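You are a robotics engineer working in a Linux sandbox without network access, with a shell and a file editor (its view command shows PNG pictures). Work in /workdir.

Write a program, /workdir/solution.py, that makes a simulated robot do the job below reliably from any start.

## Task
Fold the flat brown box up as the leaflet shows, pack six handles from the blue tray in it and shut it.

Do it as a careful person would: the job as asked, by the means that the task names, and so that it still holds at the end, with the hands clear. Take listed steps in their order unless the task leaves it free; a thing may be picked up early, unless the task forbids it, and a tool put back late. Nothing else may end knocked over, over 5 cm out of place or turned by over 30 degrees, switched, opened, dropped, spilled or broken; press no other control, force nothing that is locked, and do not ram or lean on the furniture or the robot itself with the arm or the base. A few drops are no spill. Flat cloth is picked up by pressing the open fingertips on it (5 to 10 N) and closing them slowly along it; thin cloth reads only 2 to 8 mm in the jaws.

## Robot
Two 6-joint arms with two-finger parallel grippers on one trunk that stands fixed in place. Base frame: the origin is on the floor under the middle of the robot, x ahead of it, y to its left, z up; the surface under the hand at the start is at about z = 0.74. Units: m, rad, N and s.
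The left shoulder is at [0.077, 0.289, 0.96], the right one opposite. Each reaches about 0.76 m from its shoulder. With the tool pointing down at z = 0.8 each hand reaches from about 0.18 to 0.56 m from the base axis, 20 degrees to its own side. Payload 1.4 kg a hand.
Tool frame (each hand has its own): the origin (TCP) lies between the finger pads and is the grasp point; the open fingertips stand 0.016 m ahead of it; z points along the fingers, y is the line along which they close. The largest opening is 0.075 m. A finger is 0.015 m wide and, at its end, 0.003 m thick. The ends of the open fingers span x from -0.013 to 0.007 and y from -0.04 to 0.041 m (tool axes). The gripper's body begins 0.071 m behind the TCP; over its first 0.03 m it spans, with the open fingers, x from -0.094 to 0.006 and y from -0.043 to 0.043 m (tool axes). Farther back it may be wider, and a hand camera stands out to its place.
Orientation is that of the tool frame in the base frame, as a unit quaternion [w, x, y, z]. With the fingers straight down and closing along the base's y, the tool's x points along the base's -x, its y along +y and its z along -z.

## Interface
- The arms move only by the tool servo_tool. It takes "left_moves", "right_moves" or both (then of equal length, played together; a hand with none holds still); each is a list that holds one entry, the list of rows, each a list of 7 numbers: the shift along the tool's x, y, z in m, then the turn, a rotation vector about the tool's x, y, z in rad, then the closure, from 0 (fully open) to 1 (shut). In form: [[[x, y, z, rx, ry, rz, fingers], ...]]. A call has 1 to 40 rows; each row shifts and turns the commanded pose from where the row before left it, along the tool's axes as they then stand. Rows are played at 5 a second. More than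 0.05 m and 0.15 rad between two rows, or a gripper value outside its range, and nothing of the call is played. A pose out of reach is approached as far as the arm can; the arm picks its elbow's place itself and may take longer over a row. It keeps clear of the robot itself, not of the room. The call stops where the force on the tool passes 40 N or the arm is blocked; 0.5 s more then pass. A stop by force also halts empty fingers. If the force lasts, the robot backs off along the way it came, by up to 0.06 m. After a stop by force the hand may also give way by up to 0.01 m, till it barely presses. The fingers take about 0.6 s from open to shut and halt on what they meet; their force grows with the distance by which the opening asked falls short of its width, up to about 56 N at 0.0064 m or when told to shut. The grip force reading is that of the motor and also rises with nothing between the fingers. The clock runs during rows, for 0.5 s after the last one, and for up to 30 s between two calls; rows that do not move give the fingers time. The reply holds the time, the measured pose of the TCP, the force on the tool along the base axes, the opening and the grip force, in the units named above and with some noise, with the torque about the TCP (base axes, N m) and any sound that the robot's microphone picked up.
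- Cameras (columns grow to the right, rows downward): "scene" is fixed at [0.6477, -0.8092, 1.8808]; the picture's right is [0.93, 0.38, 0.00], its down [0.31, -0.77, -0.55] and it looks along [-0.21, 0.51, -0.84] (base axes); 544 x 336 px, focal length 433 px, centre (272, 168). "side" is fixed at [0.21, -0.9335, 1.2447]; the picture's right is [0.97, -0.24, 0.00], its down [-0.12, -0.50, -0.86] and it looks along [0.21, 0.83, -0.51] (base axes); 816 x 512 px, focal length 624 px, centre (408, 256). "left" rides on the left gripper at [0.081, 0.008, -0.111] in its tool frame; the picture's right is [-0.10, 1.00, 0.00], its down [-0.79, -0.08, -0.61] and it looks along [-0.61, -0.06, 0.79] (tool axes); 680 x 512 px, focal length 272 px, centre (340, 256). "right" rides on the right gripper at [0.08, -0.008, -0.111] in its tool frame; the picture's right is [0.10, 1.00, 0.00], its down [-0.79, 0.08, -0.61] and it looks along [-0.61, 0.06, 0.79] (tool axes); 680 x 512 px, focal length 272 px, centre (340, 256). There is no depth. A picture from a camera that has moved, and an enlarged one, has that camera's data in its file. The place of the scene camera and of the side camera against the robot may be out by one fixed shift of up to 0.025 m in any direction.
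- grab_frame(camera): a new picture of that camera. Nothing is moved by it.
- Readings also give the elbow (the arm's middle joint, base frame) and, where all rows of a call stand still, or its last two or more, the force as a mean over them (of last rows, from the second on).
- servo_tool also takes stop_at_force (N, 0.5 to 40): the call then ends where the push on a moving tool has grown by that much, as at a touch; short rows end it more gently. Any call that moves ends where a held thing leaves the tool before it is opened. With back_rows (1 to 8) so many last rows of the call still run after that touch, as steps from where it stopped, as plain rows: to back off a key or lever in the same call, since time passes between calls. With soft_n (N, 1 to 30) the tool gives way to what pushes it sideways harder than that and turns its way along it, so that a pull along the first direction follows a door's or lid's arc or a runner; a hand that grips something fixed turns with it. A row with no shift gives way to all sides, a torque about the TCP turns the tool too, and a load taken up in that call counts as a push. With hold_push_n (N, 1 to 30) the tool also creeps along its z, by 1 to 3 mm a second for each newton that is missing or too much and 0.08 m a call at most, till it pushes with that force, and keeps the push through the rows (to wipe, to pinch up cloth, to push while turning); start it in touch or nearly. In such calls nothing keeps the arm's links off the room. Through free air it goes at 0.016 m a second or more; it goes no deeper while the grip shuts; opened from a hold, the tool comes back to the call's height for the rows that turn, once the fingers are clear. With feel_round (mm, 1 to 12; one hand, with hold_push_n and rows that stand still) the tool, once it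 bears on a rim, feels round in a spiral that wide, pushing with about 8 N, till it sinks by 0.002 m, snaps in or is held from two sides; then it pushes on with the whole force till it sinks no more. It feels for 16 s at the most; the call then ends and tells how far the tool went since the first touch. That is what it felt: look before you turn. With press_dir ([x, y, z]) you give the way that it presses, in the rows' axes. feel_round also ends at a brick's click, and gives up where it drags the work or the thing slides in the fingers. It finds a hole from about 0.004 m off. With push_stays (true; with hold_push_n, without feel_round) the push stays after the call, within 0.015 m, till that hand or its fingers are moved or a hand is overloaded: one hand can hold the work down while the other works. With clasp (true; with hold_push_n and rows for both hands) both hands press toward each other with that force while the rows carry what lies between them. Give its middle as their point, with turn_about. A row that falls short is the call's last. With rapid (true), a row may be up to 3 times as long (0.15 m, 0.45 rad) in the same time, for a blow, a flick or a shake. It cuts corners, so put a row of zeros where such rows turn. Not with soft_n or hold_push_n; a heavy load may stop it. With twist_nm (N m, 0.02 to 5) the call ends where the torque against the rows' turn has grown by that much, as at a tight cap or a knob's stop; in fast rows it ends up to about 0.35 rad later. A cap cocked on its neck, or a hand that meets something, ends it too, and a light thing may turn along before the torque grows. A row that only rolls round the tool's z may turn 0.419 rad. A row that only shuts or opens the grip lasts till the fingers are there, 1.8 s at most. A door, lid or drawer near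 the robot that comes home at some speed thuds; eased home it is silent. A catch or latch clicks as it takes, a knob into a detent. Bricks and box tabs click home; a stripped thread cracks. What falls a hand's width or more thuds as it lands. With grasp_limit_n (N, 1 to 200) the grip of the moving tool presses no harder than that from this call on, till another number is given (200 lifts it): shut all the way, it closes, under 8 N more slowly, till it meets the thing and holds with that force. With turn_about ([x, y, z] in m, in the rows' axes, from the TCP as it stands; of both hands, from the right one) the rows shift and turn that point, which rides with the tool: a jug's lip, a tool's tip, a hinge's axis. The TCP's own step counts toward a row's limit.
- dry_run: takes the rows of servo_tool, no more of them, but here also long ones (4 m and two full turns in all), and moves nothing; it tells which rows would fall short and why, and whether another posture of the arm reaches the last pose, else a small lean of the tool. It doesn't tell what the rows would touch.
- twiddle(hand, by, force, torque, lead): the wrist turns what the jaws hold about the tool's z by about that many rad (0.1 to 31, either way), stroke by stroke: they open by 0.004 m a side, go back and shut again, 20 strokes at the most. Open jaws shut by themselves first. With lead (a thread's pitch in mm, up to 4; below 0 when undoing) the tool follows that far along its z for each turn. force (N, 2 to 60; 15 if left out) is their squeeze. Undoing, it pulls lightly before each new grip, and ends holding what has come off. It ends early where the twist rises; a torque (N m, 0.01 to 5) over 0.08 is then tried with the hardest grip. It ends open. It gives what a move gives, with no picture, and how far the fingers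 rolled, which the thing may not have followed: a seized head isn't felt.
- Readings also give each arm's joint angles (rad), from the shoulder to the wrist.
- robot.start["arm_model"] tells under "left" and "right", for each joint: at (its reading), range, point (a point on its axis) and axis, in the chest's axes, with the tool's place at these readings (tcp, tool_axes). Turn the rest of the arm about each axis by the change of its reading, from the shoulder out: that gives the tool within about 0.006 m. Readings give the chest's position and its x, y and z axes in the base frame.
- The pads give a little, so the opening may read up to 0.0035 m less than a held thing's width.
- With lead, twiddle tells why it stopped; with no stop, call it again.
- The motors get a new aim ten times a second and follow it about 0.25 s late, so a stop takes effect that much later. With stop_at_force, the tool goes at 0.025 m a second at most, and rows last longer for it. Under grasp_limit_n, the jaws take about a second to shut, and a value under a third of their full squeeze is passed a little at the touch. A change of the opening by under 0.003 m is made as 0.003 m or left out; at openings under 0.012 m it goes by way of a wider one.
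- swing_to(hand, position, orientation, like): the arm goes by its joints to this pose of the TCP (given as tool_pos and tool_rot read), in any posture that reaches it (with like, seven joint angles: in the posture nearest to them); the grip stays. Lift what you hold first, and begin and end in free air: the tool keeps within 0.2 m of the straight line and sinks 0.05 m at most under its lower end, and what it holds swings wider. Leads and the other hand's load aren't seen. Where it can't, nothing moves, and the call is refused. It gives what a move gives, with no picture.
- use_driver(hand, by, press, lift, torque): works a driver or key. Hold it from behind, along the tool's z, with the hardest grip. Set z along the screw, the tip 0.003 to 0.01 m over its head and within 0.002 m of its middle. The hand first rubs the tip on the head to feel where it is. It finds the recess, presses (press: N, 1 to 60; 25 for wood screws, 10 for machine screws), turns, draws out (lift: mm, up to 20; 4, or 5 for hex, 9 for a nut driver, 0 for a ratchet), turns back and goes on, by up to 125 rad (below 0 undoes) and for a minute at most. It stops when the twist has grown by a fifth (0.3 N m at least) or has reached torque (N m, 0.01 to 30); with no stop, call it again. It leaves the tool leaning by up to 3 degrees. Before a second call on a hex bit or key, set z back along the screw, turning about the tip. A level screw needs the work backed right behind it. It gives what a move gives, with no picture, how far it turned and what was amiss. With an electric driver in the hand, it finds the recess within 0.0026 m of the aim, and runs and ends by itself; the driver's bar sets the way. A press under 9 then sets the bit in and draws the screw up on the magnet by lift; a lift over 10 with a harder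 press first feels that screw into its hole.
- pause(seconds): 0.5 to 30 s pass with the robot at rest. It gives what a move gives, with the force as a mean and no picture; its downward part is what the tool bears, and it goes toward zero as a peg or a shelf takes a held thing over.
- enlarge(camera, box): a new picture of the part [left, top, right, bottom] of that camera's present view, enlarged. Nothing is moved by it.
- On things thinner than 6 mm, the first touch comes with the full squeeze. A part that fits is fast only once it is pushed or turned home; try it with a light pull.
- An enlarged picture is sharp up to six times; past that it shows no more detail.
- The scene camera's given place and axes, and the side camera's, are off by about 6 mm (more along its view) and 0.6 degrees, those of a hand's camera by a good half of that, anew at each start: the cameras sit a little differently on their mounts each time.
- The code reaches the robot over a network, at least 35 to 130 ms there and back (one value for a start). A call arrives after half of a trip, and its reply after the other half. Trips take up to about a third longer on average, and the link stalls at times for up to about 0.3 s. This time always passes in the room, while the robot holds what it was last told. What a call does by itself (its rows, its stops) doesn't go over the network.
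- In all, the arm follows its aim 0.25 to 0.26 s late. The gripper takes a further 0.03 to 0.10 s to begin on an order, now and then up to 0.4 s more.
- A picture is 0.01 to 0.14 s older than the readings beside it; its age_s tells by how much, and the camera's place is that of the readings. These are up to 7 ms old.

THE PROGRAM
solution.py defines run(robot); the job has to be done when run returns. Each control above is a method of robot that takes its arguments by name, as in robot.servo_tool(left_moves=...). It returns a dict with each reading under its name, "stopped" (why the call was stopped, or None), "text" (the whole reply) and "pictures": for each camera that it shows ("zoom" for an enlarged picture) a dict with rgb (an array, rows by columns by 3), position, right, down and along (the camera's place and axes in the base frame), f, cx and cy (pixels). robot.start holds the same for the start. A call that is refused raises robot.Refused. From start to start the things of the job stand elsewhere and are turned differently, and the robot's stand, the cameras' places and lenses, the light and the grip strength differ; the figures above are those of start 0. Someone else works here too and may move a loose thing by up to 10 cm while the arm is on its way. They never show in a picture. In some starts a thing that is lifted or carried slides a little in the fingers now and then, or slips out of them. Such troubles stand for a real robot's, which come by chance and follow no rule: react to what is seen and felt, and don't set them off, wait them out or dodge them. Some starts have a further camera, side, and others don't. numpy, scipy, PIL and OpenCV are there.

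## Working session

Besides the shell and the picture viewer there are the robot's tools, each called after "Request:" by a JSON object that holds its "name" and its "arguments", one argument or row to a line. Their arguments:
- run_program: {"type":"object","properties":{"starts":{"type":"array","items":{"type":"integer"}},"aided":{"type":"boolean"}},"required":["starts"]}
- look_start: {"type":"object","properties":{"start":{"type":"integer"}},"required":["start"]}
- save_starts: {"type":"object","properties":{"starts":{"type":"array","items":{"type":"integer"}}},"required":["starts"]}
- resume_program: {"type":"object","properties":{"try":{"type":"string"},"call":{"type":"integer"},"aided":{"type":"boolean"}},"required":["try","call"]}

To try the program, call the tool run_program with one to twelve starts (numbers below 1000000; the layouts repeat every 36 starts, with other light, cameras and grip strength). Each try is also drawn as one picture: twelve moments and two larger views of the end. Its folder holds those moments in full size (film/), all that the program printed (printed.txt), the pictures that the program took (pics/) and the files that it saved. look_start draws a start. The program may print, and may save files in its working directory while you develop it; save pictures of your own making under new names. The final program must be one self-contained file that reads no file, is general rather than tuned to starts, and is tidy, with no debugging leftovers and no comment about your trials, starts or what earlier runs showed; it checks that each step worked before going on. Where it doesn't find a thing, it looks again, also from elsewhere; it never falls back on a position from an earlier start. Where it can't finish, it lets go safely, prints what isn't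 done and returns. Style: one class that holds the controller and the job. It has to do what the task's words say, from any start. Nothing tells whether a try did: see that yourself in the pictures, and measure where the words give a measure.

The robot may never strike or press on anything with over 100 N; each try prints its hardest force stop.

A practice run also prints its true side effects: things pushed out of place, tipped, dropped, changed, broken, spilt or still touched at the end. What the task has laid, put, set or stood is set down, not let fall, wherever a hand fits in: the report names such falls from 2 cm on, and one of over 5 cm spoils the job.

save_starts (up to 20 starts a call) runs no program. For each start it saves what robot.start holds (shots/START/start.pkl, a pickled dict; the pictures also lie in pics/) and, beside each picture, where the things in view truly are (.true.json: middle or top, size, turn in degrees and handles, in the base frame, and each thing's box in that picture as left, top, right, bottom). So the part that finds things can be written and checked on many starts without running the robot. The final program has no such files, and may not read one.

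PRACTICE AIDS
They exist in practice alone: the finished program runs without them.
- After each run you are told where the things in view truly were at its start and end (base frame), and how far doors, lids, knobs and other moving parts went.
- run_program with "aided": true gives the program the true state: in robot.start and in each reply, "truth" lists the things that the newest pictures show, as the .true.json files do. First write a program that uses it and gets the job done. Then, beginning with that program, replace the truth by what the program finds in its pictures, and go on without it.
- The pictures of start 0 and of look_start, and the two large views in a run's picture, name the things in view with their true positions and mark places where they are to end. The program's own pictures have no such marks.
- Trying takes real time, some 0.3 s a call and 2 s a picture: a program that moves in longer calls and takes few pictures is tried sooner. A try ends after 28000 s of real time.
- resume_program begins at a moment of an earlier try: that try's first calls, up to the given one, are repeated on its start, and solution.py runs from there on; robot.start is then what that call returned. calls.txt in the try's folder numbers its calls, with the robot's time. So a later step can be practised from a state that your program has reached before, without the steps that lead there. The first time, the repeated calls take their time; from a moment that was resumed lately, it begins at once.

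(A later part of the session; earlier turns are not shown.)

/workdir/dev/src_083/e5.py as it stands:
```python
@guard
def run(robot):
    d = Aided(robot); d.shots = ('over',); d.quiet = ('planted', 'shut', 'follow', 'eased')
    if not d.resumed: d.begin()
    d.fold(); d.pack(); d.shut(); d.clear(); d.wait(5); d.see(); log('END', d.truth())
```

```bash
cd /workdir; cat src/d_job.py | head -520
```

```text
    # ------------------------------------------------------------ where the fingers go

    @staticmethod
    def crease(name, along=0.0):
        """A frame on the table under a panel's crease, with x pointing out over the panel."""
        panel = PANELS[name]
        return pose(panel['point'] * [1, 1, 0], rot(UP * panel['way'])) @ pose(mm(0, along, 0))

    def fingers_at(self, name, stance, x, z, roll, width=0):
        """Puts the inner fingertip at (x, z) in a crease's frame, and the outer one roll degrees above it.

        A stance is a place along the crease, the side that the hand faces and its lean along the crease.
        Gives the tip pose, the inner fingertip's place and the opening.
        """
        (along, side, lean), R = stance, rot([0, -rad(roll), 0])
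        crease = self.crease(name, along)
        middle = mm(x, 0, z + 6 * abs(np.sin(rad(lean)))) + R @ mm(width / 2, 0, 0)
        return crease @ pose(middle, R @ rot([rad(lean), 0, 0]) @ axes(-UP, [0, side, 0])), move(crease, mm(x, 0, z)), width

    def reach(self, hand, name, spots, leans, keys, **more):
        """The stances at a crease in which a hand may go through the keys (x, z, roll and perhaps the opening)."""
        return Reach(hand, list(itertools.product(spots, (1, -1), leans)),
                     lambda stance: [self.fingers_at(name, stance, *key)[0] for key in keys],
                     lambda stance: abs(stance[2]) / 150 + abs(stance[0] - spots[0]) / 1000,
                     **dict(dict(card=self.card([NAMES[k] for k in carried_by(name)]), loaded=slice(1, None)), **more))

    def press_on(self, hand, tip, force):
        """Comes down slowly on something from just above it, and pushes with a force (box frame)."""
        force, height = A(force, float), (self.tip(hand)[2, 3] - tip[2, 3]) * 1000
        first = force * min(1, 9 / norm(force))
        self.go(hand, *[self.aim(hand, raised(tip, z)) for z in (10, 6, 3, 0, -3, -6) if z < height],
                *[self.aim(hand, tip, first * share) for share in (0.6, 1, 1)])
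        if norm(force) > 9:
            self.go(hand, self.aim(hand, tip, (first + force) / 2), self.aim(hand, tip, force), rest=1)

    # ------------------------------------------------------------ holding and moving the box

    def pin_reach(self, spots, force, sweep=({},), leans=((0, 12), (0, 23), (0, 33), (-15, 20), (-15, 32), (-10, 40))):
        def tip(option):
            spot, lean, heading = option
            R = axes([-np.tan(rad(lean[0])), -np.tan(rad(lean[1])), -1], [np.cos(rad(heading)), np.sin(rad(heading)), 0])
            return pose(mm(*spot, 2.8 + 6 * abs(R[2, 0]) + 2.6 * abs(R[2, 1])), R)

        return Reach('left', list(itertools.product(spots, leans, (90, 135, 180, 225))),
                     lambda option: [tip(option), raised(tip(option), 45)], lambda option: norm(option[1]) / 400,
                     np.vstack([self.card(**angles) for angles in sweep]), None, force, slice(1))

    def pin(self, reach, option):
        """Holds the box down with the left hand's shut fingertips."""
        tip, self.holder = reach.poses(option)[0], 'left'
        self.approach('left', raised(tip, 45), 0)
        self.look('left')
        self.settle('left', raised(tip, 14))
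        self.press_on('left', tip, reach.force)
        self.note('pinned', 'left')

    def unpin(self):
        self.lift_off('left', 60)
        self.park('left')
        self.doubt(3, 1.5)

    def standing_sides(self):
        return [name for name in ('far side', 'near side') if self.angles[name] > 70]

    def hold_reach(self, hand, walls, spots, leans, places=(), force=(0, 0, 0), sweep=()):
        def tip(option):
            angle, middle = self.angles[option[0]], -3.4 if option[0] == 'front' else 0
            return self.fingers_at(option[0], option[1:], middle + 21 * np.cos(rad(angle)), 21, angle - 90)[0]

        return Reach(hand, list(itertools.product(walls, spots, (1, -1), leans)),
                     lambda option: [tip(option), raised(tip(option), 45)]
                     + [inv(self.B) @ place_pose(place) @ tip(option) for place in places],
                     lambda option: abs(option[3]) / 300 + abs(option[1] - spots[0]) / 500,
                     np.vstack([self.card(FRONT if 'front' in walls else walls, **angles) for angles in sweep or [{}]]), 2, force, slice(1))

    def hold(self, reach, option):
        """Takes a wall between the fingers."""
        hand = self.holder = reach.hand
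        self.approach(hand, raised(reach.poses(option)[0], 55), 36)
        self.look(hand)
        self.settle(hand, reach.poses(option)[0])
        self.grip(hand, 0, grasp_limit_n=50)
        self.note('hold', hand)
        if not 1 < self.gap(hand) < 12:
            raise Lost('no wall between the fingers')
        self.angles[option[0]] = 90
        self.grasp[hand] = reach.poses(option)[0]
        self.go(hand, self.aim(hand, self.grasp[hand]), rest=1)

    def let_go(self, hand, height=55):
        self.go(hand, self.aim(hand, self.tip(hand)))
        if 1 < self.gap(hand) < 30:
            self.grip(hand, 30)
        self.lift_off(hand, height)
        self.doubt(3, 1.5)

    def carry(self, place):
        """Draws the box over the table to another place: by a side wall, or else under a fingertip."""
        start, walls = self.state[-3:].copy(), self.standing_sides()
        count = int(norm((place - start) * [1, 1, 0.2]) / 0.01) + 1
        along = lambda tip: [inv(self.B) @ place_pose(start + (place - start) * k / count) @ tip for k in range(count + 1)]
        if walls:
            reach = self.hold_reach('right', walls, (0, 20, -20), (0, -8, 8), [place])
            self.hold(reach, self.choose(reach))
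            self.go('right', *[self.aim('right', tip) for tip in along(self.grasp['right'])], rest=1)
            self.state[-3:] = place
            self.settle('right', self.grasp['right'])
            self.let_go('right')
        else:
            at = lambda pitch: pose(mm(0, -20, 2.8 + pitch / 10), rot([0, -rad(pitch), 0]) @ axes(-UP, [-1, 0, 0]))
            tips = along(at(self.choose(Reach('right', (0, 12, 24, 36), lambda pitch: along(at(pitch)), lambda pitch: pitch / 200))))
            force = 8 * (0.4 * unit(tips[-1][:3, 3] - tips[0][:3, 3]) - UP)
            self.approach('right', raised(tips[0], 50), 0)
            self.look('right')
            self.settle('right', raised(tips[0], 14))
            self.press_on('right', tips[0], [0, 0, -8])
            self.go('right', *[self.aim('right', tip, force) for tip in tips])
            for _ in range(2):
                self.follow('right', tips[-1], tips[-1][:3, 3], 0, force, 2)
            self.lift_off('right', 70)
            self.state[-3:] = place
        self.doubt(6, 3)
        self.look('right', reaches=ROUGH)
        self.note('off', 'right', 'carried', np.round(self.state[-3:] * [1000, 1000, 57.3]))

    # ------------------------------------------------------------ the side walls

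    def side_reaches(self, name):
        """Nipping a side wall up, pushing it over, and holding the blank down meanwhile."""
        k = np.sign(PANELS[name]['point'][0])
        return [self.reach('right', name, (0, 25, -25), (0, -10, 10), ((-20, 40, -2, 75), (-20, 3, 26, 66))),
                self.reach('right', name, (0, 20, -20), (0, 10 * k, 20 * k),
                           ((53, 45, -4, -64), (50, 0, -4, -64), (20, 38, -2, -40), (-32, 14, 0, -40)), force=(-6 * k, 0, -3)),
                self.pin_reach(list(itertools.product((0, -20 * k, -40 * k), (45, 66, 84))), (2 * k, 0, -17),
                               [{name: angle} for angle in (60, 90, 115, 140)])]

    def nip_side(self, name, reach):
        """One finger stands on the base, the other one grips the flat wall's edge, and a roll of the hand bends it up."""
        def press(width, roll, force=19.5):
            tip, at, _ = self.fingers_at(name, stance, -20, 2.8, roll, width)
            return self.aim('right', tip, self.crease(name)[:3, :3] @ [-force / 14, 0, -force], at + (tip[:3, 3] - at) * 0.8 * (roll < 0))

        stance, hover = self.choose(reach), lambda z: self.fingers_at(name, stance, -20, z, -2.2, FULL_WIDTH)[0]
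        self.approach('right', hover(40), FULL_WIDTH)
        self.look('right')
        self.settle('right', hover(12))
        self.go('right', *[self.aim('right', hover(z)) for z in (9, 6, 3, 0, -3, -5)], *[press(FULL_WIDTH, -2.2, force) for force in (7, 13, 19.5)], rest=1)
        self.note('planted', 'right', name)
        self.go('right', press(68, -2.2), width=60, rest=1, grasp_limit_n=17)
        self.note('shut', 'right', name)
        self.play('right', [(press(68 - roll / 8, roll), 60) for roll in (5, 12, 19, 25, 29)]
                  + [(press(70, roll, force), 70) for roll, force in ((26, 17), (14, 12), (6, 6))])
        aslant = self.fingers_at(name, stance, -75, 50, 12, FULL_WIDTH)[0]
        self.go('right', *[self.toward('right', tip) for tip in (hover(20), hover(40), aslant)], width=FULL_WIDTH, rest=1)
        self.doubt(3, 1.5)
        self.look('right', [name])
        self.note('off', 'right', 'nipped')

    def fold_side(self, name):
        """The left hand holds the blank down, while a right finger lifts a side wall by its edge and folds it right over."""
        nipping, pushing, pinning = self.side_reaches(name)
        self.arrange(WALL_STATION, slack=0.025 if self.standing_sides() else 0.2)
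        if self.angles[name] < 9:
            return self.nip_side(name, nipping)
        crease = self.crease(name)[:3, :3]
        stance, spot = self.choose_both(pushing, pinning, lambda stance, spot: (spot[0][1] - stance[0] * crease[1, 1]) / 400)
        finger = lambda x, z, roll=-4, width=64: self.fingers_at(name, stance, x, z, roll, -width)[:2]
        push = lambda x, z, inward, up: self.aim('right', finger(x, z)[0], crease @ [-inward, 0, up], finger(x, z)[1])
        edge = lambda angle, below: (48 * np.cos(rad(angle)), max(0, 48 * np.sin(rad(angle)) - below))
        self.approach('right', finger(edge(self.angles[name], 0)[0] + 6, edge(self.angles[name], -25)[1])[0], 64)
        self.pin(pinning, spot)
        self.look('right')
        angle = self.angles[name]
        x, z = edge(angle, 12)
        self.settle('right', finger(x + 5, z + 9)[0])
        self.go('right', *[push(x + 5, z + rise, 0, 0) for rise in (5, 2, -1)], push(x + 4, z, 0, -3 * (z == 0)))
        if angle < 45:
            self.go('right', *[push(x, z, inward, -2.5 * (z == 0)) for inward in (2, 4, 5.5, 5.5)],
                    *[push(*edge(a, 48 * np.sin(rad(angle)) - z), 5.5, 1) for a in np.linspace(angle, 55, 6)[1:]])
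            self.note('st', 'right', 'lifted')
            self.angles[name] = 65
            self.doubt(3, 1.5)
            self.look('right', [name])
            if self.angles[name] < 35:
                raise Lost('the wall has not come up')
        for a, below, inward in ((62, 8, 4), (76, 11, 4.5), (90, 12, 5)):
            if a > self.angles[name]:
                self.follow('right', *finger(*edge(a, below), -2, 40), 40, crease @ [-inward, 0, 0])
        for a, force in ((105, 4.8), (120, 5.5), (133, 7), (143, 9), (144, 9.5)):
            self.follow('right', *finger(*behind((37,), (a,), 0, -100), 0, 40), 40, crease @ A([-np.sin(rad(a)), 0, np.cos(rad(a))]) * force, 3)
        self.note('st', 'right', 'over')
        self.wait(4)
        self.go('right', *[self.aim('right', finger(*behind((39,), (a,), 0, -100), 0, 40)[0], [0, 0, -force])
                           for a, force in ((140, 4), (130, 2), (115, 0), (95, 0), (72, 0))])
        self.lift_off('right', 55)
        self.unpin()
        self.angles[name] = 82
        self.look('right', [name])
        self.note('off', 'right', name)

    # ------------------------------------------------------------ the ears, the wings and the flap

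    def pinch(self, name, grasp, angle, **angles):
        """The tip pose that pinches a tab which is folded to this angle: at a point, facing a side and with a lean."""
        (point, side, lean), out, way = grasp, rot(UP * PANELS[name]['way'])[:, 0], A([*PINCHES[name][1], 0])
        M, c, s = panel_poses(np.eye(4), dict(self.angles, **angles, **{name: angle}))[name], np.cos(rad(lean)), np.sin(rad(lean))
        return M @ pose(mm(*point, 1.4), axes(way * c - out * s, side * (out * c + way * s)))

    def twist_reach(self, name, leads, ends, **angles):
        """The ways to pinch a tab, with the jaws turned ahead of it by one of the leads, and to turn it to one of the ends."""
        def poses(option):
            grasp, lead, end = option
            tips = [turn_about(pivot, shaft * rad(angle)) @ flat[grasp] for angle in np.linspace(now + lead, end, 5)]
            return [tips[0] @ pose(mm(0, 0, -45))] + tips

        (points, _, leans), now = PINCHES[name], self.angles[name]
        parent = panel_poses(np.eye(4), dict(self.angles, **angles))[PANELS[name]['parent']]
        pivot, shaft = move(parent, PANELS[name]['point']), parent[:3, :3] @ PANELS[name]['axis']
        flat = {grasp: self.pinch(name, grasp, 0, **angles) for grasp in itertools.product(points, (1, -1), leans)}
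        return Reach('right', list(itertools.product(flat, leads, ends)), poses,
                     lambda option: abs(option[0][2] - leans[0]) / 400 + option[1] / 120 + np.interp(ends[0] - option[2], (0, 7, 17, 77), (0, 0.1, 0.4, 0.7)),
                     self.card([name], **angles), None, (0, 0, -12 * (name in EARS)), slice(1, None), 0.001)

    def twist(self, name, twisting, pinning, **held):
        """The left hand holds the box down, while the right one pinches a tab and turns it past where it is to rest."""
        (grasp, lead, end), spot = self.choose_both(twisting, pinning)
        start = self.angles[name] + lead
        at = lambda angle, **angles: self.pinch(name, grasp, angle, **angles)
        before = lambda back: pose(at(self.angles[name])[:3, 3], at(start)[:3, :3]) @ pose(mm(0, 0, -back))
        self.park('left')
        self.approach('right', before(50), 36)
        self.pin(pinning, spot)
        self.look('right')
        self.settle('right', before(30))
        self.settle('right', before(0))
        self.grip('right', 0, grasp_limit_n=40)
        self.note('pinch', 'right', name)
        pinched = self.gap('right') > 1
        if pinched:
            bent = lambda angle: {hinge: np.interp(angle, [start, start + 40], [self.angles[hinge], held[hinge]]) for hinge in held}
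            turn = lambda a, b, step: [self.aim('right', at(angle, **bent(angle)), twisting.force) for angle in np.r_[a:b:step, b]]
            self.go('right', *turn(start, end, 7.5))
            self.wait(5)
            self.note('over', 'right', name)
            self.angles[name] = max(self.angles[name], 0.64 * (end - 13))
            self.go('right', *turn(end, max(self.angles[name], start), -8), self.aim('right', at(max(self.angles[name], start))), rest=1)
        self.grip('right', 25)
< truncated lines 249-261 >
....arrange(WALL_STATION, [(-88, 73), (-88, -73)] if 'near' in name else ())
        self.twist(name, *self.ear_reaches(name), **{PANELS[name]['parent']: 88})

    def base_pin(self):
        return self.pin_reach(list(itertools.product((0, -25, 25), (15, -5, 35))), (0, 0, -13), leans=((0, 12), (0, 23), (-15, 20), (-28, 14)))

    def wing_reaches(self, name):
        return self.twist_reach(name, (0, 10, 20), (157, 151, *range(140, int(self.angles[name]) + 70, -10))), self.base_pin()

    def fold_wing(self, name):
        """A wing turns farther than the wrist, so it may take two goes."""
        self.arrange(LID_STATION)
        self.twist(name, *self.wing_reaches(name))

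    def fold_flap(self):
        self.arrange(LID_STATION)
        held = dict(back=self.angles['back'] - 8, lid=self.angles['lid'] - 7)
        self.twist('flap', self.twist_reach('flap', (0, 10), (100,), **held), self.base_pin(), **held)

    # ------------------------------------------------------------ the front wall

    def front_reaches(self, keys, curls, **more):
        walls = [name for name in ('near side', 'far side') if move(self.B, PANELS[name]['point'])[0] > self.table_edge]
        return [self.reach('left', 'front', (10,), (0, -12, 12), keys, **more),
                self.hold_reach('right', walls, (0, 22, -22), (0, -10, 10, -20, 20), force=(0, 0, -19),
                                sweep=[dict(front=92, rim=curl, inner=curl) for curl in curls])]

    def raise_reaches(self):
        return self.front_reaches(((115, 8, -42), (87, 7, -42), (0, 73, -36)), (9,), checked=1, force=(0, -4, 0))

    def push_front(self, stance, front, rim, inner, short, roll, force):
        """One step with the shut fingers behind the inner wall."""
        total = rad(front + rim + inner)
        place = self.fingers_at('front', stance, *behind((48.2, 6.8, 45), (front, rim, inner), short, roll), roll)
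        self.follow('left', *place, force * A([0, -np.sin(total), np.cos(total)]))

    def raise_front(self):
        """The right hand tips the box, so that the left one gets under the front wall and can stand it up."""
        self.arrange(WALL_STATION, swept=[(u, 200) for u in (-30, -10, 10)], slack=0.09)
        pushing, holding = self.raise_reaches()
        stance, wall = self.choose_both(pushing, holding)
        at = lambda x, z, roll=-42: self.fingers_at('front', stance, x, z, roll)[0]
        self.hold(holding, wall)
        self.approach('left', raised(at(115, 8), 40), 0)
        self.look('left')
        self.settle('left', at(115, 8))
        self.go('right', self.aim('right', turn_about(mm(0, -330, 0), [rad(4), 0, 0]) @ self.grasp['right']), rest=1)
        self.go('left', *[self.aim('left', at(x, 7)) for x in (100, 87)])
        self.press_on('right', self.grasp['right'], [0, 0, -19])
        for front in (18, 28, 42, 58, 74, 88):
            self.push_front(stance, front, 9, 7, np.interp(front, [18, 60], [15, 25]), np.interp(front, [20, 90], [-42, -36]), 1.5)
        self.note('st', 'left')
        self.go('left', *[self.aim('left', at(x, z)) for x, z in ((20, 72), (55, 62), (85, 75), (90, 110))], rest=1)
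        self.let_go('right')
        self.angles['front'] = 42
        self.look('left', ['front'])
        self.note('off', 'left')

    def roll_reaches(self):
        """Rolling the inner wall over, holding the box meanwhile, and squeezing the wall shut."""
        return [*self.front_reaches(((60, 70, -40), (-15, 73, -36, 40), (-31, 40, -22, 38)), (9, 20, 32, 45), card=self.card(FRONT), force=(0, -6, -6)),
                self.reach('left', 'front', (10,), (0, -12, 12), ((-28, 16, 0, 30), (-8, 15, 0, 10)), card=self.card(FRONT))]

    def roll_front(self):
        """Stands the front wall up, rolls the inner wall over the ears and squeezes its tabs into their slots."""
        self.arrange(LID_STATION, swept=[(u, 100) for u in (-30, -10, 10)])
        rolling, holding, squeezing = self.roll_reaches()
        worth = {choice.option: choice.worth for choice in self.rate(squeezing, np.inf)}
        stance, wall = self.choose_both(rolling, holding, lambda stance, wall: -min(worth[stance], 0))
        jaws = lambda x, z, roll, outer: self.fingers_at('front', stance, x, z, roll, (outer - x) / np.cos(rad(roll)))
        self.hold(holding, wall)
        front, rim, inner = (self.angles[name] for name in ('front', 'rim', 'inner'))
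        curled = rim + inner > 70
        x, z = behind((48.2, 6.8, 45), (front, rim, inner), 25, -40)
        tip, _, width = jaws(-12, 62, -20, 52) if curled else jaws(x + 14, z - 2, -40, x + 14)
        self.approach('left', pose(mm(0, 0 if curled else 20, 40)) @ tip, width)
        self.look('left')
        self.press_on('right', self.grasp['right'], [0, 0, -19])
        self.settle('left', tip)
        if curled:
            for key, inward in (((-20, 58, -22, 36), 1.5), ((-27, 55, -26, 20), 2.5), ((-31, 52, -29, 9), 3.5)):
                self.follow('left', *jaws(*key), A([0, -inward, -1]), grasp_limit_n=50)
        else:
            for angle in (*np.arange(front + 6, 84, 15), 90):
                self.push_front(stance, angle, max(rim, 9), max(inner, 7), 25, np.interp(angle, [20, 90], [-42, -36]), 1.5)
            for _ in range(2):
                self.push_front(stance, 90, max(rim, 25), max(inner, 10), 23, -36, 5.5)
        for x, z, roll, outer, inward, down in ROLL_OVER[4 * curled:]:
            self.follow('left', *jaws(x, z, roll, outer), A([0, -inward, -down]), 7, grasp_limit_n=50)
        self.note('st', 'left')
        self.extra['left'][:2] = 0
        self.follow('left', *jaws(*ROLL_OVER[-1][:4]), A([0, -1.5, -8.5]), 4)
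        self.let_go('right')
        self.park('right')
        self.note('save')
        self.lock_front(stance)

    def lock_front(self, stance):
        """Squeezes the doubled front wall till its tabs stand over their slots; a slackening grip then draws them down into them."""
        jaws = lambda x, z, roll, outer: self.fingers_at('front', stance, x, z, roll, (outer - x) / np.cos(rad(roll)))
        for x, z, roll, outer, down in SQUEEZE:
            self.follow('left', *jaws(x, z, roll, outer), A([0, -1, -down]), 4, grasp_limit_n=50)
        self.note('st', 'left')
        for width, height, down in ((20, 9, 14), (14, 17, 17), (14, 17, 20)):
            upright = jaws(-3.4, height, 0, -3.4)[0]
            self.go('left', self.aim('left', self.centred(upright), [0, 0, -1]), width=width, rest=2)
            self.grip('left', 0, rest=3, grasp_limit_n=200)
            self.go('left', self.aim('left', self.centred(upright), [0, 0, -down]), rest=2)
            self.note('st', 'left', self.clicks)
            for limit in (18, 12, 8):
                self.grip('left', 0, rest=4, grasp_limit_n=limit)
                self.note('st', 'left', limit, self.clicks)
                if self.clicks:
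                    break
            if self.clicks:
                break
        self.go('left', self.aim('left', self.tip('left')), width=68, rest=1)
        self.lift_off('left', 70)
        self.doubt(4, 2)
        self.angles.update(front=90, rim=80, inner=100)
        self.look('left', ['front', 'rim', 'inner'])
        self.note('off', 'left')
        if not self.clicks and self.angles['front'] > 80:
            self.pin_rim(self.choose(self.rim_reach()), 19)
            self.note('rim', 'left', self.clicks)
            self.unpin()

    def centred(self, tip):
        """Takes the front wall to have gone along with the left hand, which was meant to be at this pose."""
        self.state[-3:-1] += self.B[:2, 1] * (self.tip('left')[1, 3] - tip[1, 3])
        return tip

    # ------------------------------------------------------------ the lid

    def push_lid(self, stance, back, lid, short, roll, force, slant=0):
        """One step with the shut fingers behind the lid, short of the flap's end; a slanted push also draws it outward."""
        place, way = self.fingers_at('back', stance, *behind((48.2, 181.7), (back, lid), short, roll), roll), rad(back + lid - slant)
        self.follow('right', *place, force * A([0, np.sin(way), np.cos(way)]))

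    def lid_reaches(self):
        return [self.reach('right', 'back', (0,), (0, -12, 12, -22), ((258, 8, -42), (222, 5, -42), (190, 65, -52), (75, 110, -62), (-60, 140, -55)), checked=1, force=(0, 2, 0)),
                self.hold_reach('left', ('front',), (0,), (0, -12, 12, -24, 24), force=(0, -2, -18))]

    def raise_lid(self):
        """The left hand tips the box, so that the right one gets under the lid and can fold it up with the back wall."""
        pushing, holding = self.lid_reaches()
        self.arrange(LID_STATION, swept=[(0, -343), (0, 95)])
        stance, wall = self.choose_both(pushing, holding)
        at = lambda x, z, roll=-42: self.fingers_at('back', stance, x, z, roll)
        self.approach('right', raised(at(258, 8)[0], 50), 0)
        self.look('right')
        self.hold(holding, wall)
        self.settle('right', at(258, 8)[0])
        self.go('left', self.aim('left', raised(turn_about(mm(0, 78, 0), [-rad(7), 0, 0]) @ self.grasp['left'], 1)), rest=1)
        self.go('right', *[self.aim('right', at(x, 7)[0]) for x in (243, 228, 212)])
        self.press_on('left', self.grasp['left'], [0, -2, -18])
        self.note('st', 'right')
        for step in SLIDE_UNDER:
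            self.push_lid(stance, *step)
        self.note('st', 'right')
        for back in (27, 39, 51, 63, 74, 84, 86):
            self.push_lid(stance, back, 50, 154, back / 5 - 66, 3, 22)
        self.wait(3)
        self.go('right', *[self.aim('right', at(x, z, -52)[0]) for x, z in ((5, 66), (30, 58), (60, 48), (110, 60), (170, 90), (215, 120))], rest=1)
        self.let_go('left')
        self.angles.update(back=42, lid=20)
        self.inspect(LID)
        self.note('off', 'left')

    def open_lid(self):
        """Pushes a lid that leans over the box back again, while the left hand holds the box by its rim."""
        back, lid = self.angles['back'], self.angles['lid']
        keys = [(*behind((48.2, 142.3, 12), (back * share, lid * share, self.angles['flap']), 0, -100), 0) for share in (1, 0.85, 0.7, 0.55, 0.4, 0.25)]
        keys = [(keys[0][0] - 25, keys[0][1] + 45, 0), (keys[0][0] - 25, keys[0][1], 0)] + keys
        stance, side = self.choose_both(self.reach('right', 'back', (0,), (0, -12, 12, -24, 24, -36, 36), keys, checked=1), self.rim_reach())
        self.park('right')
        self.pin_rim(side)
        self.approach('right', self.fingers_at('back', stance, *keys[0])[0], 0)
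        self.settle('right', self.fingers_at('back', stance, *keys[1])[0])
        for key in keys[2:]:
            self.follow('right', *self.fingers_at('back', stance, *key), A([0, -1, -0.5]), 2)
        self.wait(3)
        self.go('right', *[self.aim('right', self.fingers_at('back', stance, x - 10, z, roll)[0]) for x, z, roll in keys[:3:-1]])
        self.lift_off('right', 50)
        self.unpin()
        self.angles.update(back=back * 0.6, lid=lid * 0.6)
        self.inspect(LID)
        self.note('off', 'left')

    def astride(self, stance, lid):
        """One fingertip backs the upright back wall, and the other one holds the lid at an angle."""
        x, z = behind((48.2, np.interp(lid, (30, 66), (62, 56))), (90, lid), 0, -100)
        return self.fingers_at('back', stance, x + 1, z + 1, -deg(np.arctan2(z - 38.5, 0.4 - x)), np.hypot(z - 38.5, 0.4 - x))

    def lower_lid(self, stance, lid, ahead, down):
        """One step with the lid, which is pressed down while the back wall is pushed ahead."""
        tip, at, width = self.astride(stance, lid)
        self.follow('right', tip, at, width, A([0, ahead, -down]), 2.5, A([*at[:2], 0.04]))

    def yielded(self, stance, lid):
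        """How far the fingertip behind the back wall is ahead of its place."""
        tip, at, _ = self.astride(stance, lid)
        return move(self.tip('right') @ inv(tip), 2 * tip[:3, 3] - at)[1] - (2 * tip[:3, 3] - at)[1]

    def lid_angle(self):
        return self.angles['back'] + self.angles['lid']

    def on_flap(self, stance, lid, flap, length, off=0, shift=0):
        """The shut fingertips on the flap's outside, this far from its crease."""
        x, z = behind((48.2, 142.3, length), (90, lid, flap), 0, -100) + off * A([np.sin(rad(90 + lid + flap)), -np.cos(rad(90 + lid + flap))])
        return self.fingers_at('front', stance, -153 - x + 1.5 + shift * 1000, max(z, 55), -55)

    def on_rim(self, side, x, z, roll=-48):
        return self.fingers_at('front', side, x, z, roll)[0]

    def rim_reach(self):
        return self.reach('left', 'front', (0,), (0, -12, 12, -22, 22), ((-5, 53, -48), (25, 135, -55), (-20, 100, -55), (-13, 58, -55)),
                          card=self.card(NAMES), force=(0, -6, -3))

    def pin_rim(self, side, force=14):
        """Holds the box down by its front wall's rim, with the left hand's shut fingertips."""
        self.holder = 'left'
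        self.approach('left', raised(self.on_rim(side, 10 if self.lid_angle() > 85 else -4, 53), 45), 0)
        self.look('left')
        self.settle('left', self.on_rim(side, -4, 62))
        self.press_on('left', self.on_rim(side, -4, 53), [0, -force / 4, -force])
        self.note('pinned', 'left')

    def under_lid(self):
        """The fingertips' way down behind the leaning lid, to its lower end."""
        angles = self.angles['back'], self.angles['lid']
        return [(behind((48.2, 142.3), angles, 0, -100)[0] + 28, 115, -60),
                *[(*behind((48.2, length), angles, 0, -100) + [20, 0], -60) for length in (70, 35)], (60, 34, -60)]

    def shut_reaches(self):
        keys = (*self.under_lid(), (47, 34, -60), (1, 38, -42), (-37, 98, -58, 72), (-69, 54, -13, 72))
        return self.reach('right', 'back', (0,), (0, -12, 12), keys, checked=1, force=(0, 6, -4), loaded=slice(4, None)), self.rim_reach()

    def shut_lid(self):
        """The right hand folds the lid down, while the left one holds the box and then tucks the flap in."""
        self.repeat('the lid is not open', 3, lambda: self.lid_angle() < 85, LID, self.open_lid)
        self.crease_flap()
        self.arrange(LID_STATION)
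        stance, side = self.choose_both(*self.shut_reaches())
        self.park('right')
        self.pin_rim(side)
        way = [self.fingers_at('back', stance, *key)[0] for key in self.under_lid()]
        self.approach('right', way[0], 0)
        self.go('right', *[self.aim('right', tip) for tip in way[1:]], rest=1)
        for x, z, roll, inward, up in STAND_UP:
            self.follow('right', *self.fingers_at('back', stance, x, z, roll), A([0, inward, up]))
        self.note('st', 'right')
        self.extra['right'] = np.zeros(3)
        for step in LOWERING:
            self.lower_lid(stance, *step)
        self.extra['right'][:2] = 0
        self.lower_lid(stance, *LOWERING[-1])
        self.note('st', 'right')
        self.lift_off('left', 16)
        self.note('st', 'left')
```

```bash
cd /workdir; sed -n 246,264p src/d_job.py; echo ......; sed -n 520,740p src/d_job.py; cat src/x_dev.py src/e5.py
```

```text
            self.angles[name] = max(self.angles[name], 0.64 * (end - 13))
            self.go('right', *turn(end, max(self.angles[name], start), -8), self.aim('right', at(max(self.angles[name], start))), rest=1)
        self.grip('right', 25)
        self.go('right', *[self.toward('right', self.tip('right') @ pose(mm(0, 0, -back))) for back in (6, 25, 45)], rest=1)
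        self.unpin()
        most = self.angles[name]
        self.look('right', [name])
        self.angles[name] = min(self.angles[name], most if pinched else np.inf)
        self.note('off', 'right', name)

    def ear_reaches(self, name):
        return [self.twist_reach(name, (0, 15), (157, 150), **{PANELS[name]['parent']: 88}),
                self.pin_reach(((0, 160), (-55, 160), (55, 160), (0, 135), (-55, 135)), (0, 0, -12))]

    def fold_ear(self, name):
        self.arrange(WALL_STATION, [(-88, 73), (-88, -73)] if 'near' in name else ())
        self.twist(name, *self.ear_reaches(name), **{PANELS[name]['parent']: 88})

    def base_pin(self):
......
        self.note('st', 'left')
        self.go('left', *[self.aim('left', self.on_rim(side, *key)) for key in ((35, 68), (45, 120, -55))], rest=1)
        self.doubt(6, 1.5)
        self.angles.update(back=88, lid=62)
        self.look('left', ['lid'])
        self.note('st', 'right', round(self.angles['back']), round(self.angles['lid']), round(self.yielded(stance, 66) * 1000))
        if self.lid_angle() < 135 or self.yielded(stance, 66) < -0.022:
            raise Lost('the lid does not stay down')
        self.note('save')
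        self.tuck_flap(stance, side)

    def tuck_flap(self, stance, side):
        """The left hand bends the flap in, which also pushes the box back against the right hand, and both lower the lid."""
        start, rest, slid = self.lid_angle() - 90, self.angles['flap'], -self.yielded(stance, 66)
        self.state[-3:-1] -= self.B[:2, 1] * slid
        ahead = slid - 0.048 * np.cos(rad(self.angles['back']))
        self.settle('left', self.on_flap(side, start, rest, 25, 16, ahead)[0])
        self.note('st', 'left')
        shift = 0
        for lid, flap in [(66, flap) for flap in (*np.arange(rest + 2, 100, 13), 106)] + [(lid, 128 - lid / 3) for lid in (66, 69, 72.5, 76, 79, 80)]:
            left = np.interp(flap - rest, (2, 41), (1, 0))
            tip, at, _ = self.on_flap(side, lid + (start - 66) * left, flap, 25, 0, shift + (ahead - shift) * left)
            force = min(0.15 * (flap - rest), 6.5) * unit(mm(0, -76.5, 49.6) - at) - 0.8 * UP
            self.follow('left', tip, at, 0, force, 3)
            self.lower_lid(stance, lid + 3 * (flap > 100), 0.8 - 0.9 * force[1] * (1 - left), 2 + (flap > 100))
            shift = self.yielded(stance, lid + 3 * (flap > 100))
            self.note('st', 'left', round(lid), round(flap), round(shift * 1000))
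        self.note('save')
        self.lower_lid(stance, 80, 4.5, 3.5)
        self.go('left', self.aim('left', self.tip('left') @ pose(mm(0, 0, -4))), rest=1)
        self.lower_lid(stance, 82, 2, 4.5)
        self.go('left', *[self.aim('left', self.on_rim(side, x, z, -55)) for x, z in ((10, 66), (30, 100))], rest=1)
        self.note('st', 'right')
        for step in ((86, 2, 5), (89, 2, 5.5), (90, 2, 5.5)):
            self.lower_lid(stance, *step)
            self.note('st', 'right')
        self.note('save')
        self.go('right', self.aim('right', self.tip('right')), self.aim('right', pose(mm(0, -6, 8)) @ self.tip('right')))
        self.note('st', 'right')
        self.lift_off('right', 140)
        self.angles.update(back=88, lid=92, flap=87)
        self.inspect(LID)
        self.note('off', 'right')

    # ------------------------------------------------------------ the handles

    def over_handle(self, centre, heading, pitch):
        """The tip pose (box frame) that holds a handle at this place and heading (base frame)."""
        R = rot(UP * heading) @ rot([0, -rad(pitch), 0]) @ axes(-UP, [-1, 0, 0])
        return inv(self.B) @ pose(centre, R) @ pose([0, 0, 0.004])

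    def pick_reach(self, hand, handle):
        ways = [(handle[3] + np.pi * k, turn, pitch) for k in (-1, 0, 1) for turn in (0, -12, 12) for pitch in (0, 12, 24, 35, 43)]
        tip = lambda way: self.over_handle(handle[:3], way[0] + rad(way[1]), way[2])
        across = 4 * max(0, 0.25 - abs(handle[1] - PARK[HANDS[hand == 'left']][1, 3]))
        return Reach(hand, ways, lambda way: [tip(way), raised(tip(way), 55)], lambda way: way[2] / 400 + abs(way[1]) / 300 + across, self.card())

    def put_reach(self, hand, slot, pitches):
        tip = lambda pitch: self.over_handle(move(self.B, mm(*slot, 17.5)), self.state[-1], pitch)
        return Reach(hand, pitches, lambda pitch: [tip(pitch), raised(tip(pitch), 60)], lambda pitch: abs(pitch - pitches[0]) / 200, self.card())

    def in_box(self, handle):
        return (abs(move(inv(self.B), handle[:3])[:2]) < [0.088, 0.078]).all()

    def plan_handle(self, handle, slot):
        """The hand that suits a handle and its place best, how it takes the handle and its pitch when laying it down."""
        plans = []
        for hand in HANDS:
            reach = self.pick_reach(hand, handle)
            for pitch in (0, 12, 24, 35, 43):
                take = self.rate(reach._replace(options=[way for way in reach.options if way[2] == pitch]), 0)[0]
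                put = self.rate(self.put_reach(hand, slot, [p for p in (pitch, pitch - 12, pitch + 12) if p == pitch or -1 < p < 37]), 0)[0]
                plans.append((take.worth + put.worth, hand, take.option, put.option))
        self.note('plan', None, np.round(handle, 3), slot, max(plans))
        return max(plans)[1:]

    def set_down(self, hand, tip):
        self.settle(hand, raised(tip, 34))
        self.go(hand, *[self.aim(hand, raised(tip, z)) for z in (24, 15, 8, 4, 0, -3)], rest=1)
        self.note('put', hand)

    def pack_handle(self, handle, slot):
        """Takes a handle and lays it down at its place in the box, or back where it was if the box has moved."""
        hand, way, pitch = self.plan_handle(handle, slot)
        self.chosen = [(hand, way)]
        self.park(HANDS[hand == 'left'])
        grasp = lambda: self.over_handle(handle[:3], way[0] + rad(way[1]), way[2])
        self.approach(hand, raised(grasp(), 28) @ pose(mm(0, 0, -45)), 60)
        view = self.picture(hand)
        near = min(find_handles(view, *self.cameras([view])), key=lambda found: norm(found[:2] - handle[:2]), default=None)
        if near is None or norm(near[:2] - handle[:2]) > 0.045:
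            return self.loose.clear()
        turn = (near[3] - handle[3] + np.pi / 2) % np.pi - np.pi / 2
        if abs(turn) > 0.6 or norm(near[:2] - handle[:2]) > 0.025:
            return self.loose.insert(0, near)
        handle, way = near, (way[0] + turn, *way[1:])
        self.grip(hand, 38 if self.in_box(handle) else 56)
        self.settle(hand, raised(grasp(), 26))
        self.settle(hand, grasp())
        self.grip(hand, 0, grasp_limit_n=25)
        self.note('took', hand)
        holding, lay = lambda: 21 < self.gap(hand) < 34, self.put_reach(hand, slot, [pitch]).poses
        try:
            if holding():
                self.lift_off(hand, 30)
                self.approach(hand, lay(pitch)[1], 0, TABLE + 0.085)
                self.look(hand)
        except Lost:
            if holding():
                self.approach(hand, raised(grasp(), 55), 0, TABLE + 0.085)
                self.set_down(hand, grasp())
            raise
        else:
            if holding():
                self.set_down(hand, lay(pitch)[0])
            else:
                self.loose.clear()
        finally:
            self.grip(hand, max(34, self.gap(hand) + 7), rest=1)
            self.lift_off(hand, 60)

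    def count_handles(self):
        """Looks into the box: which places in it are empty, and which handles lie askew in it."""
        def misplaced(handle, slot):
            turn = (handle[3] - self.state[-1] + np.pi / 2) % np.pi - np.pi / 2
            return max(*abs(move(inv(self.B), handle[:3])[:2] - mm(*slot)) / [0.015, 0.008], abs(turn) / 0.4)

        view = self.view_from('right', (30, 0, 150), 0, 0)
        self.doubt(2, 1)
        self.accept([view], self.interpret([view], self.state[-3:], (), CLOSE))
        inside = [handle for handle in find_handles(view, *self.cameras([view])) if self.in_box(handle)]
        self.note('inside', None, *[np.round([*move(inv(self.B), h[:3])[:2] * 1000, deg(h[3] - self.state[-1])]) for h in inside])
        leeway = 1.8 if len(inside) >= 6 else 1
        self.empty = [slot for slot in SLOTS if all(misplaced(handle, slot) > leeway for handle in inside)]
        self.askew = [handle for handle in inside if all(misplaced(handle, slot) > leeway for slot in SLOTS)]

    def search_handles(self):
        """The handles outside the box, those in the tray first, from the first view that shows any."""
        for hand, x, y, pitch in (('left', 0.42, 0.14, 15), ('left', 0.31, 0.14, 0), ('left', 0.44, 0.3, 20), ('right', 0.42, -0.25, 15),
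                                  ('right', 0.3, -0.2, 0), ('left', 0.44, -0.02, 25)):
            self.park(HANDS[hand == 'left'])
            view, C = self.overlook(hand, x, y, pitch)
            around = lambda handle: pixels(view, C, handle[:3] + mm(*itertools.product((-30, 0, 30), (-30, 0, 30), (-15,))))
            found = [handle for handle in find_handles(view, C) if not self.in_box(handle) and handle[0] < 0.75 and abs(handle[1]) < 0.6]
            if found:
                return sorted(found, key=lambda handle: handle[0] + (sample(view['blue'], around(handle), 0).sum() < 2))
        raise Unfinished('no further handle is found')

    def pack_next(self):
        self.count_handles()
        if self.empty:
            self.arrange(LID_STATION)
            self.loose = self.loose or ([] if self.askew else self.search_handles())
            self.pack_handle(self.askew[0] if self.askew else self.loose.pop(0), self.empty[0])

    # ------------------------------------------------------------ the job

    def repeat(self, failure, tries, done, hinges, step, *arguments):
        """Does a step until it shows as done; where the box is not as expected, lets go and looks for it first."""
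        while not done():
            tries -= 1
            if tries < 0:
                raise Unfinished(failure)
            try:
                step(*arguments)
            except Lost as trouble:
                self.note('lost', None, trouble)
                self.shunned.update(self.chosen)
                self.clear()
                self.inspect(hinges)
            self.note('save')
        self.shunned.clear()

    def clear(self):
        """Lets go of the box, with the hand that holds it last, and takes both hands away."""
        for leave in (lambda hand: self.tip(hand)[2, 3] < 0.11 and self.let_go(hand, 80), self.park):
            for hand in sorted(HANDS, key=lambda hand: hand == self.holder) * 2:
                try:
                    leave(hand)
                except Lost:
                    self.note('lost', None, 'while clearing')

    def begin(self):
        self.inspect(())
        for hand, views in CALIBRATION.items():
            self.repeat('the blank is not seen well enough', 3, lambda: hand in self.calibrated, (), self.calibrate, hand, *views)
        self.survey()

    def fold(self):
        up = lambda name, angle: lambda: self.angles[name] > angle
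        for name in ('near side', 'far side'):
            self.repeat('the %s does not stay up' % name, 9, up(name, 77), [name], self.fold_side, name)
        for name in EARS:
            self.repeat('the %s does not stay in' % name, 5, up(name, 84), PANELS[name]['chain'], self.fold_ear, name)
        self.repeat('the front wall is not raised', 4, up('front', 28), FRONT[:3], self.raise_front)
        self.repeat('the front wall is not locked', 5, lambda: self.angles['front'] > 80 and self.clicks, FRONT[:3], self.roll_front)
        self.repeat('the back wall is not raised', 4, up('back', 25), LID, self.raise_lid)
        for name in ('far wing', 'near wing'):
            self.repeat('the %s does not stay in' % name, 6, up(name, 85), PANELS[name]['chain'], self.fold_wing, name)
        self.crease_flap()

    def crease_flap(self):
        self.repeat('the flap is not creased', 4, lambda: self.angles['flap'] > 42, LID, self.fold_flap)

    def pack(self):
        self.repeat('not all six handles are in the box', 18, lambda: not self.empty, (), self.pack_next)

    def shut(self):
        self.repeat('the lid is not shut', 5, lambda: self.lid_angle() > 172, LID, self.shut_lid)

    def work(self):
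        try:
            for stage in (self.begin, self.fold, self.pack, self.shut):
                stage()
            print('The box is folded, holds the six handles and is shut.')
        except (Unfinished, Lost, self.robot.Refused) as failure:
            print('The job is not done: %s.' % failure)
        finally:
            self.clear()


import os, pickle, builtins, time, traceback
np.set_printoptions(precision=4, suppress=True, linewidth=200)
_log = open('log.txt', 'w')
def log(*a): builtins.print(*a, file=_log, flush=True)
TN = {'front wall':'front','wall top':'rim','inner wall':'inner','back wall':'back','lid':'lid','lid flap':'flap','left side':'far side','right side':'near side','left front ear':'far front ear','right front ear':'near front ear','left back ear':'far back ear','right back ear':'near back ear','left lid wing':'far wing','right lid wing':'near wing'}
NT = {v: k for k, v in TN.items()}
short = lambda k: ''.join(w[0] for w in k.split()) if ' ' in k else k
class Spy:
    def __init__(s, robot): s.r = robot; s.start = robot.start; s.Refused = robot.Refused; s.things = {}; s.handles = []; s.fresh = set(); s.n = 0; s.take(robot.start)
    def take(s, r):
        for t in r.get('truth') or []: s.things[t['name'].replace('flat brown box', 'B').strip()] = t
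        fresh = {t['name'].replace('flat brown box', 'B').strip() for t in r.get('truth') or []}
        if 'B lid' in fresh and 'B back wall' not in fresh and 'B' in s.things and s.things['B']['tilt'] < 2:
            p = move(inv(place_pose(s.place())), s.things['B lid']['pivot'])
            s.things['B back wall'] = dict(now=round(float(deg(np.arctan2(p[2] - 0.0012, -p[1] - 0.0765))), 1))
        if fresh: s.fresh = fresh
        if r.get('truth'): s.handles = [t for t in r['truth'] if t['name'] == 'handle']
        odd = [l for l in r.get('text','').split('\n') if not l.startswith(('left_','right_','clock','chest')) and 'joints allow' not in l and 'stops so far' not in l and l.strip()]
        if odd and 'left_tool_pos' in r and s.n: log('   NOTE', s.n, ' | '.join(odd)[:170])
        return r
    def __getattr__(s, name):
        def call(**kw):
            r = getattr(s.r, name)(**kw); s.n += 1
            return s.take(r)
        return call
    def angles(s): return {n: s.things.get('B '+k, {}).get('now', 0.) for k, n in TN.items()}
    def place(s): b = s.things['B']; return A([b['centre'][0], b['centre'][1], rad(b['yaw'] % 360 - 180)])
def ck_time(p):
    n = re.search(r'ck_(\d+)', p).group(1)
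    return [float(l.split()[1]) for l in open(os.path.dirname(p) + '/calls.txt') if l.split()[0] == n][0]
class Dev(BoxPacker):
    shots = (); quiet = (); cam = 'scene'; size = 0.35; dump = True
    def __init__(s, robot):
        spy = Spy(robot); resumed = spy.start.get('clock', 1) > 0
        if 'left_tool_pos' not in spy.start: spy.start = spy.pause(seconds=0.5)
        super().__init__(spy); s.cams = {}; s.shown = {}; s.resumed = resumed; s.t0 = time.time()
        if resumed:
            path = min(open('/workdir/dev/resume.txt').read().split(), key=lambda p: abs(ck_time(p) - spy.start['clock'])); d = pickle.load(open(path, 'rb')); spy.things = d.pop('things') | spy.things; spy.n += d.pop('n')
            for k, v in d.items(): setattr(s, k, v)
            if 'wood' not in d:
                import glob; s.calibrated = set(HANDS)
                for p in sorted(glob.glob(os.path.dirname(path) + '/look_*.pkl'))[:5]:
                    e = pickle.load(open(p, 'rb')); s.wood.setdefault(e['hand'], wood_colour(colours(dict(rgb=cv2.imdecode(e['png'], 1)))))
    KEEP = 'wood calibrated empty askew loose clicks holder command width trim local angles mount state cover grasp extra free table_edge'.split()
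    def save(s):
        pickle.dump({k: getattr(s, k) for k in s.KEEP if hasattr(s, k)} | dict(things=s.robot.things, n=s.robot.n), open('ck_%d.pkl' % s.robot.n, 'wb'))
        log('-- ck', s.robot.n, 'real %.0f' % (time.time() - s.t0))
    def see(s, P=(0, 0, 20), size=None, cam=None):
        size, cam = size or s.size, cam or s.cam
        if cam not in s.cams: s.cams[cam] = s.robot.start.get('pictures', {}).get(cam) or s.robot.grab_frame(camera=cam)['pictures'][cam]
        c = s.cams[cam]; P = move(s.B, A(P) / 1000); u, v = pixels(c, camera_pose(c), P); w = size * c['f'] / ((P - c['position']) @ c['along']) / 2
        H, W = c['rgb'].shape[:2]; hh = w * H / W; u = np.clip(u, w, W - w); v = np.clip(v, hh, H - hh)
        s.robot.enlarge(camera=cam, box=[int(b) for b in (u - w, v - hh, u + w, v + hh)])
    def note(s, tag, hand=None, *words):
        if tag == 'save': return s.save()
        if tag == 'seen': return s.seen(*words)
        if tag == 'survey': cv2.imwrite("map_%d.png" % s.robot.n, np.uint8(np.clip(128 + s.free[::-1, ::-1] * 3000, 0, 255) * (s.free[::-1, ::-1] > 0)))
        if tag in s.quiet: return
        if tag == 'choose' or hand not in HANDS: return log('  ', tag, hand or '', *words)
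        if tag in s.shots: s.see(s.tip(hand)[:3, 3] * 1000)
        T = s.tip(hand); w = s.gap(hand); e = T[:3, 1] * w / 2; p = T[:3, 3] * 1000; r = lambda v: ' '.join('%.0f' % a for a in v)
        F = s.B[:3, :3].T @ A(s.reading[hand + '_wrist_force'])
        log('%-7s' % tag, hand[0], '#%d' % s.robot.n, *words, '[%s|%s]' % (r(p - e), r(p + e)) if w > 1 else '[%s]' % r(p), 'F', r(F), 'gap %.1f g %.0f' % (w, s.reading[hand + '_grasp_force']) if w > 1 else '',
            s.truth() if tag in s.shots or tag == 'off' else '')
    def truth(s):
        if 'B' not in s.robot.things: return ''
        p = s.robot.place(); now = s.robot.angles(); old, s.shown = s.shown, {k: v if abs(v - s.shown.get(k, 0)) > 1.5 else s.shown.get(k, 0) for k, v in now.items()}
        return 'box %.0f %.0f %.0f t%.0f ' % (p[0] * 1000, p[1] * 1000, deg(p[2]), s.robot.things['B']['tilt']) + ' '.join('%s=%.0f' % (short(k), v) for k, v in now.items() if abs(v - old.get(k, 0)) > 1.5)
    def seen(s, views, hinges, f):
        T = s.robot.angles() if 'B' in s.robot.things else None; a = f['angles']; moved = (f['state'][-3:] - s.state[-3:]) * [1000, 1000, 57.3]
        if s.dump: pickle.dump(dict(kind='seen', views=[dict({k: v[k] for k in 'position right down along f cx cy hand tool'.split()}, png=cv2.imencode('.png', v['rgb'])[1], gap=v['gap']) for v in views], hinges=hinges,
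                    mount=s.mount, wood=s.wood, state=s.state, cover=s.cover, angles=s.angles, things=s.robot.things, fresh=s.robot.fresh, handles=s.robot.handles, result={k: f[k] for k in 'state angles share good'.split()}), open('see_%04d.pkl' % s.robot.n, 'wb'))
        e = (f['state'][-3:] - s.robot.place()) * [1000, 1000, 57.3] if T else np.zeros(3); old, s.err = getattr(s, 'err', e), e
        wrong = ['%s %.0f(%.0f)' % (short(k), a[k], T[k]) for k in HINGES if T and 'B ' + NT[k] in s.robot.fresh and abs(a[k] - T[k]) > 7 and k not in ('rim', 'inner')]
        if wrong or f['share'] < 0.6 or f['good'] < 45 or norm(moved[:2]) > 12 or norm((e - old)[:2]) > 5 or abs(e[2]) > 2.5 or len(views) > 1:
            log('   seen #%d' % s.robot.n, views[-1]['hand'][0], 'sh %.2f good %.0f' % (f['share'], f['good']), 'moved %.0f %.0f %.0f' % tuple(moved), 'err %.0f %.0f %.1f' % tuple(e), *wrong, '|', *['%s %.0f' % (short(k), a[k]) for k in hinges])
    def picture(s, hand): return dict(super().picture(hand), gap=s.gap(hand) / 1000)
def guard(f):
    def run(robot):
        try: f(robot)
        except Unfinished as e: log('UNFINISHED', e)
        except Exception: log(traceback.format_exc())
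    return run
@guard
def run(robot):
    d = Dev(robot); d.quiet = ('planted', 'shut', 'follow', 'eased')
    try:
        if not d.resumed: d.begin(); d.save()
        d.fold(); d.pack(); d.shut()
    finally:
        d.clear(); d.wait(3); d.see(); log('END', d.truth())
```

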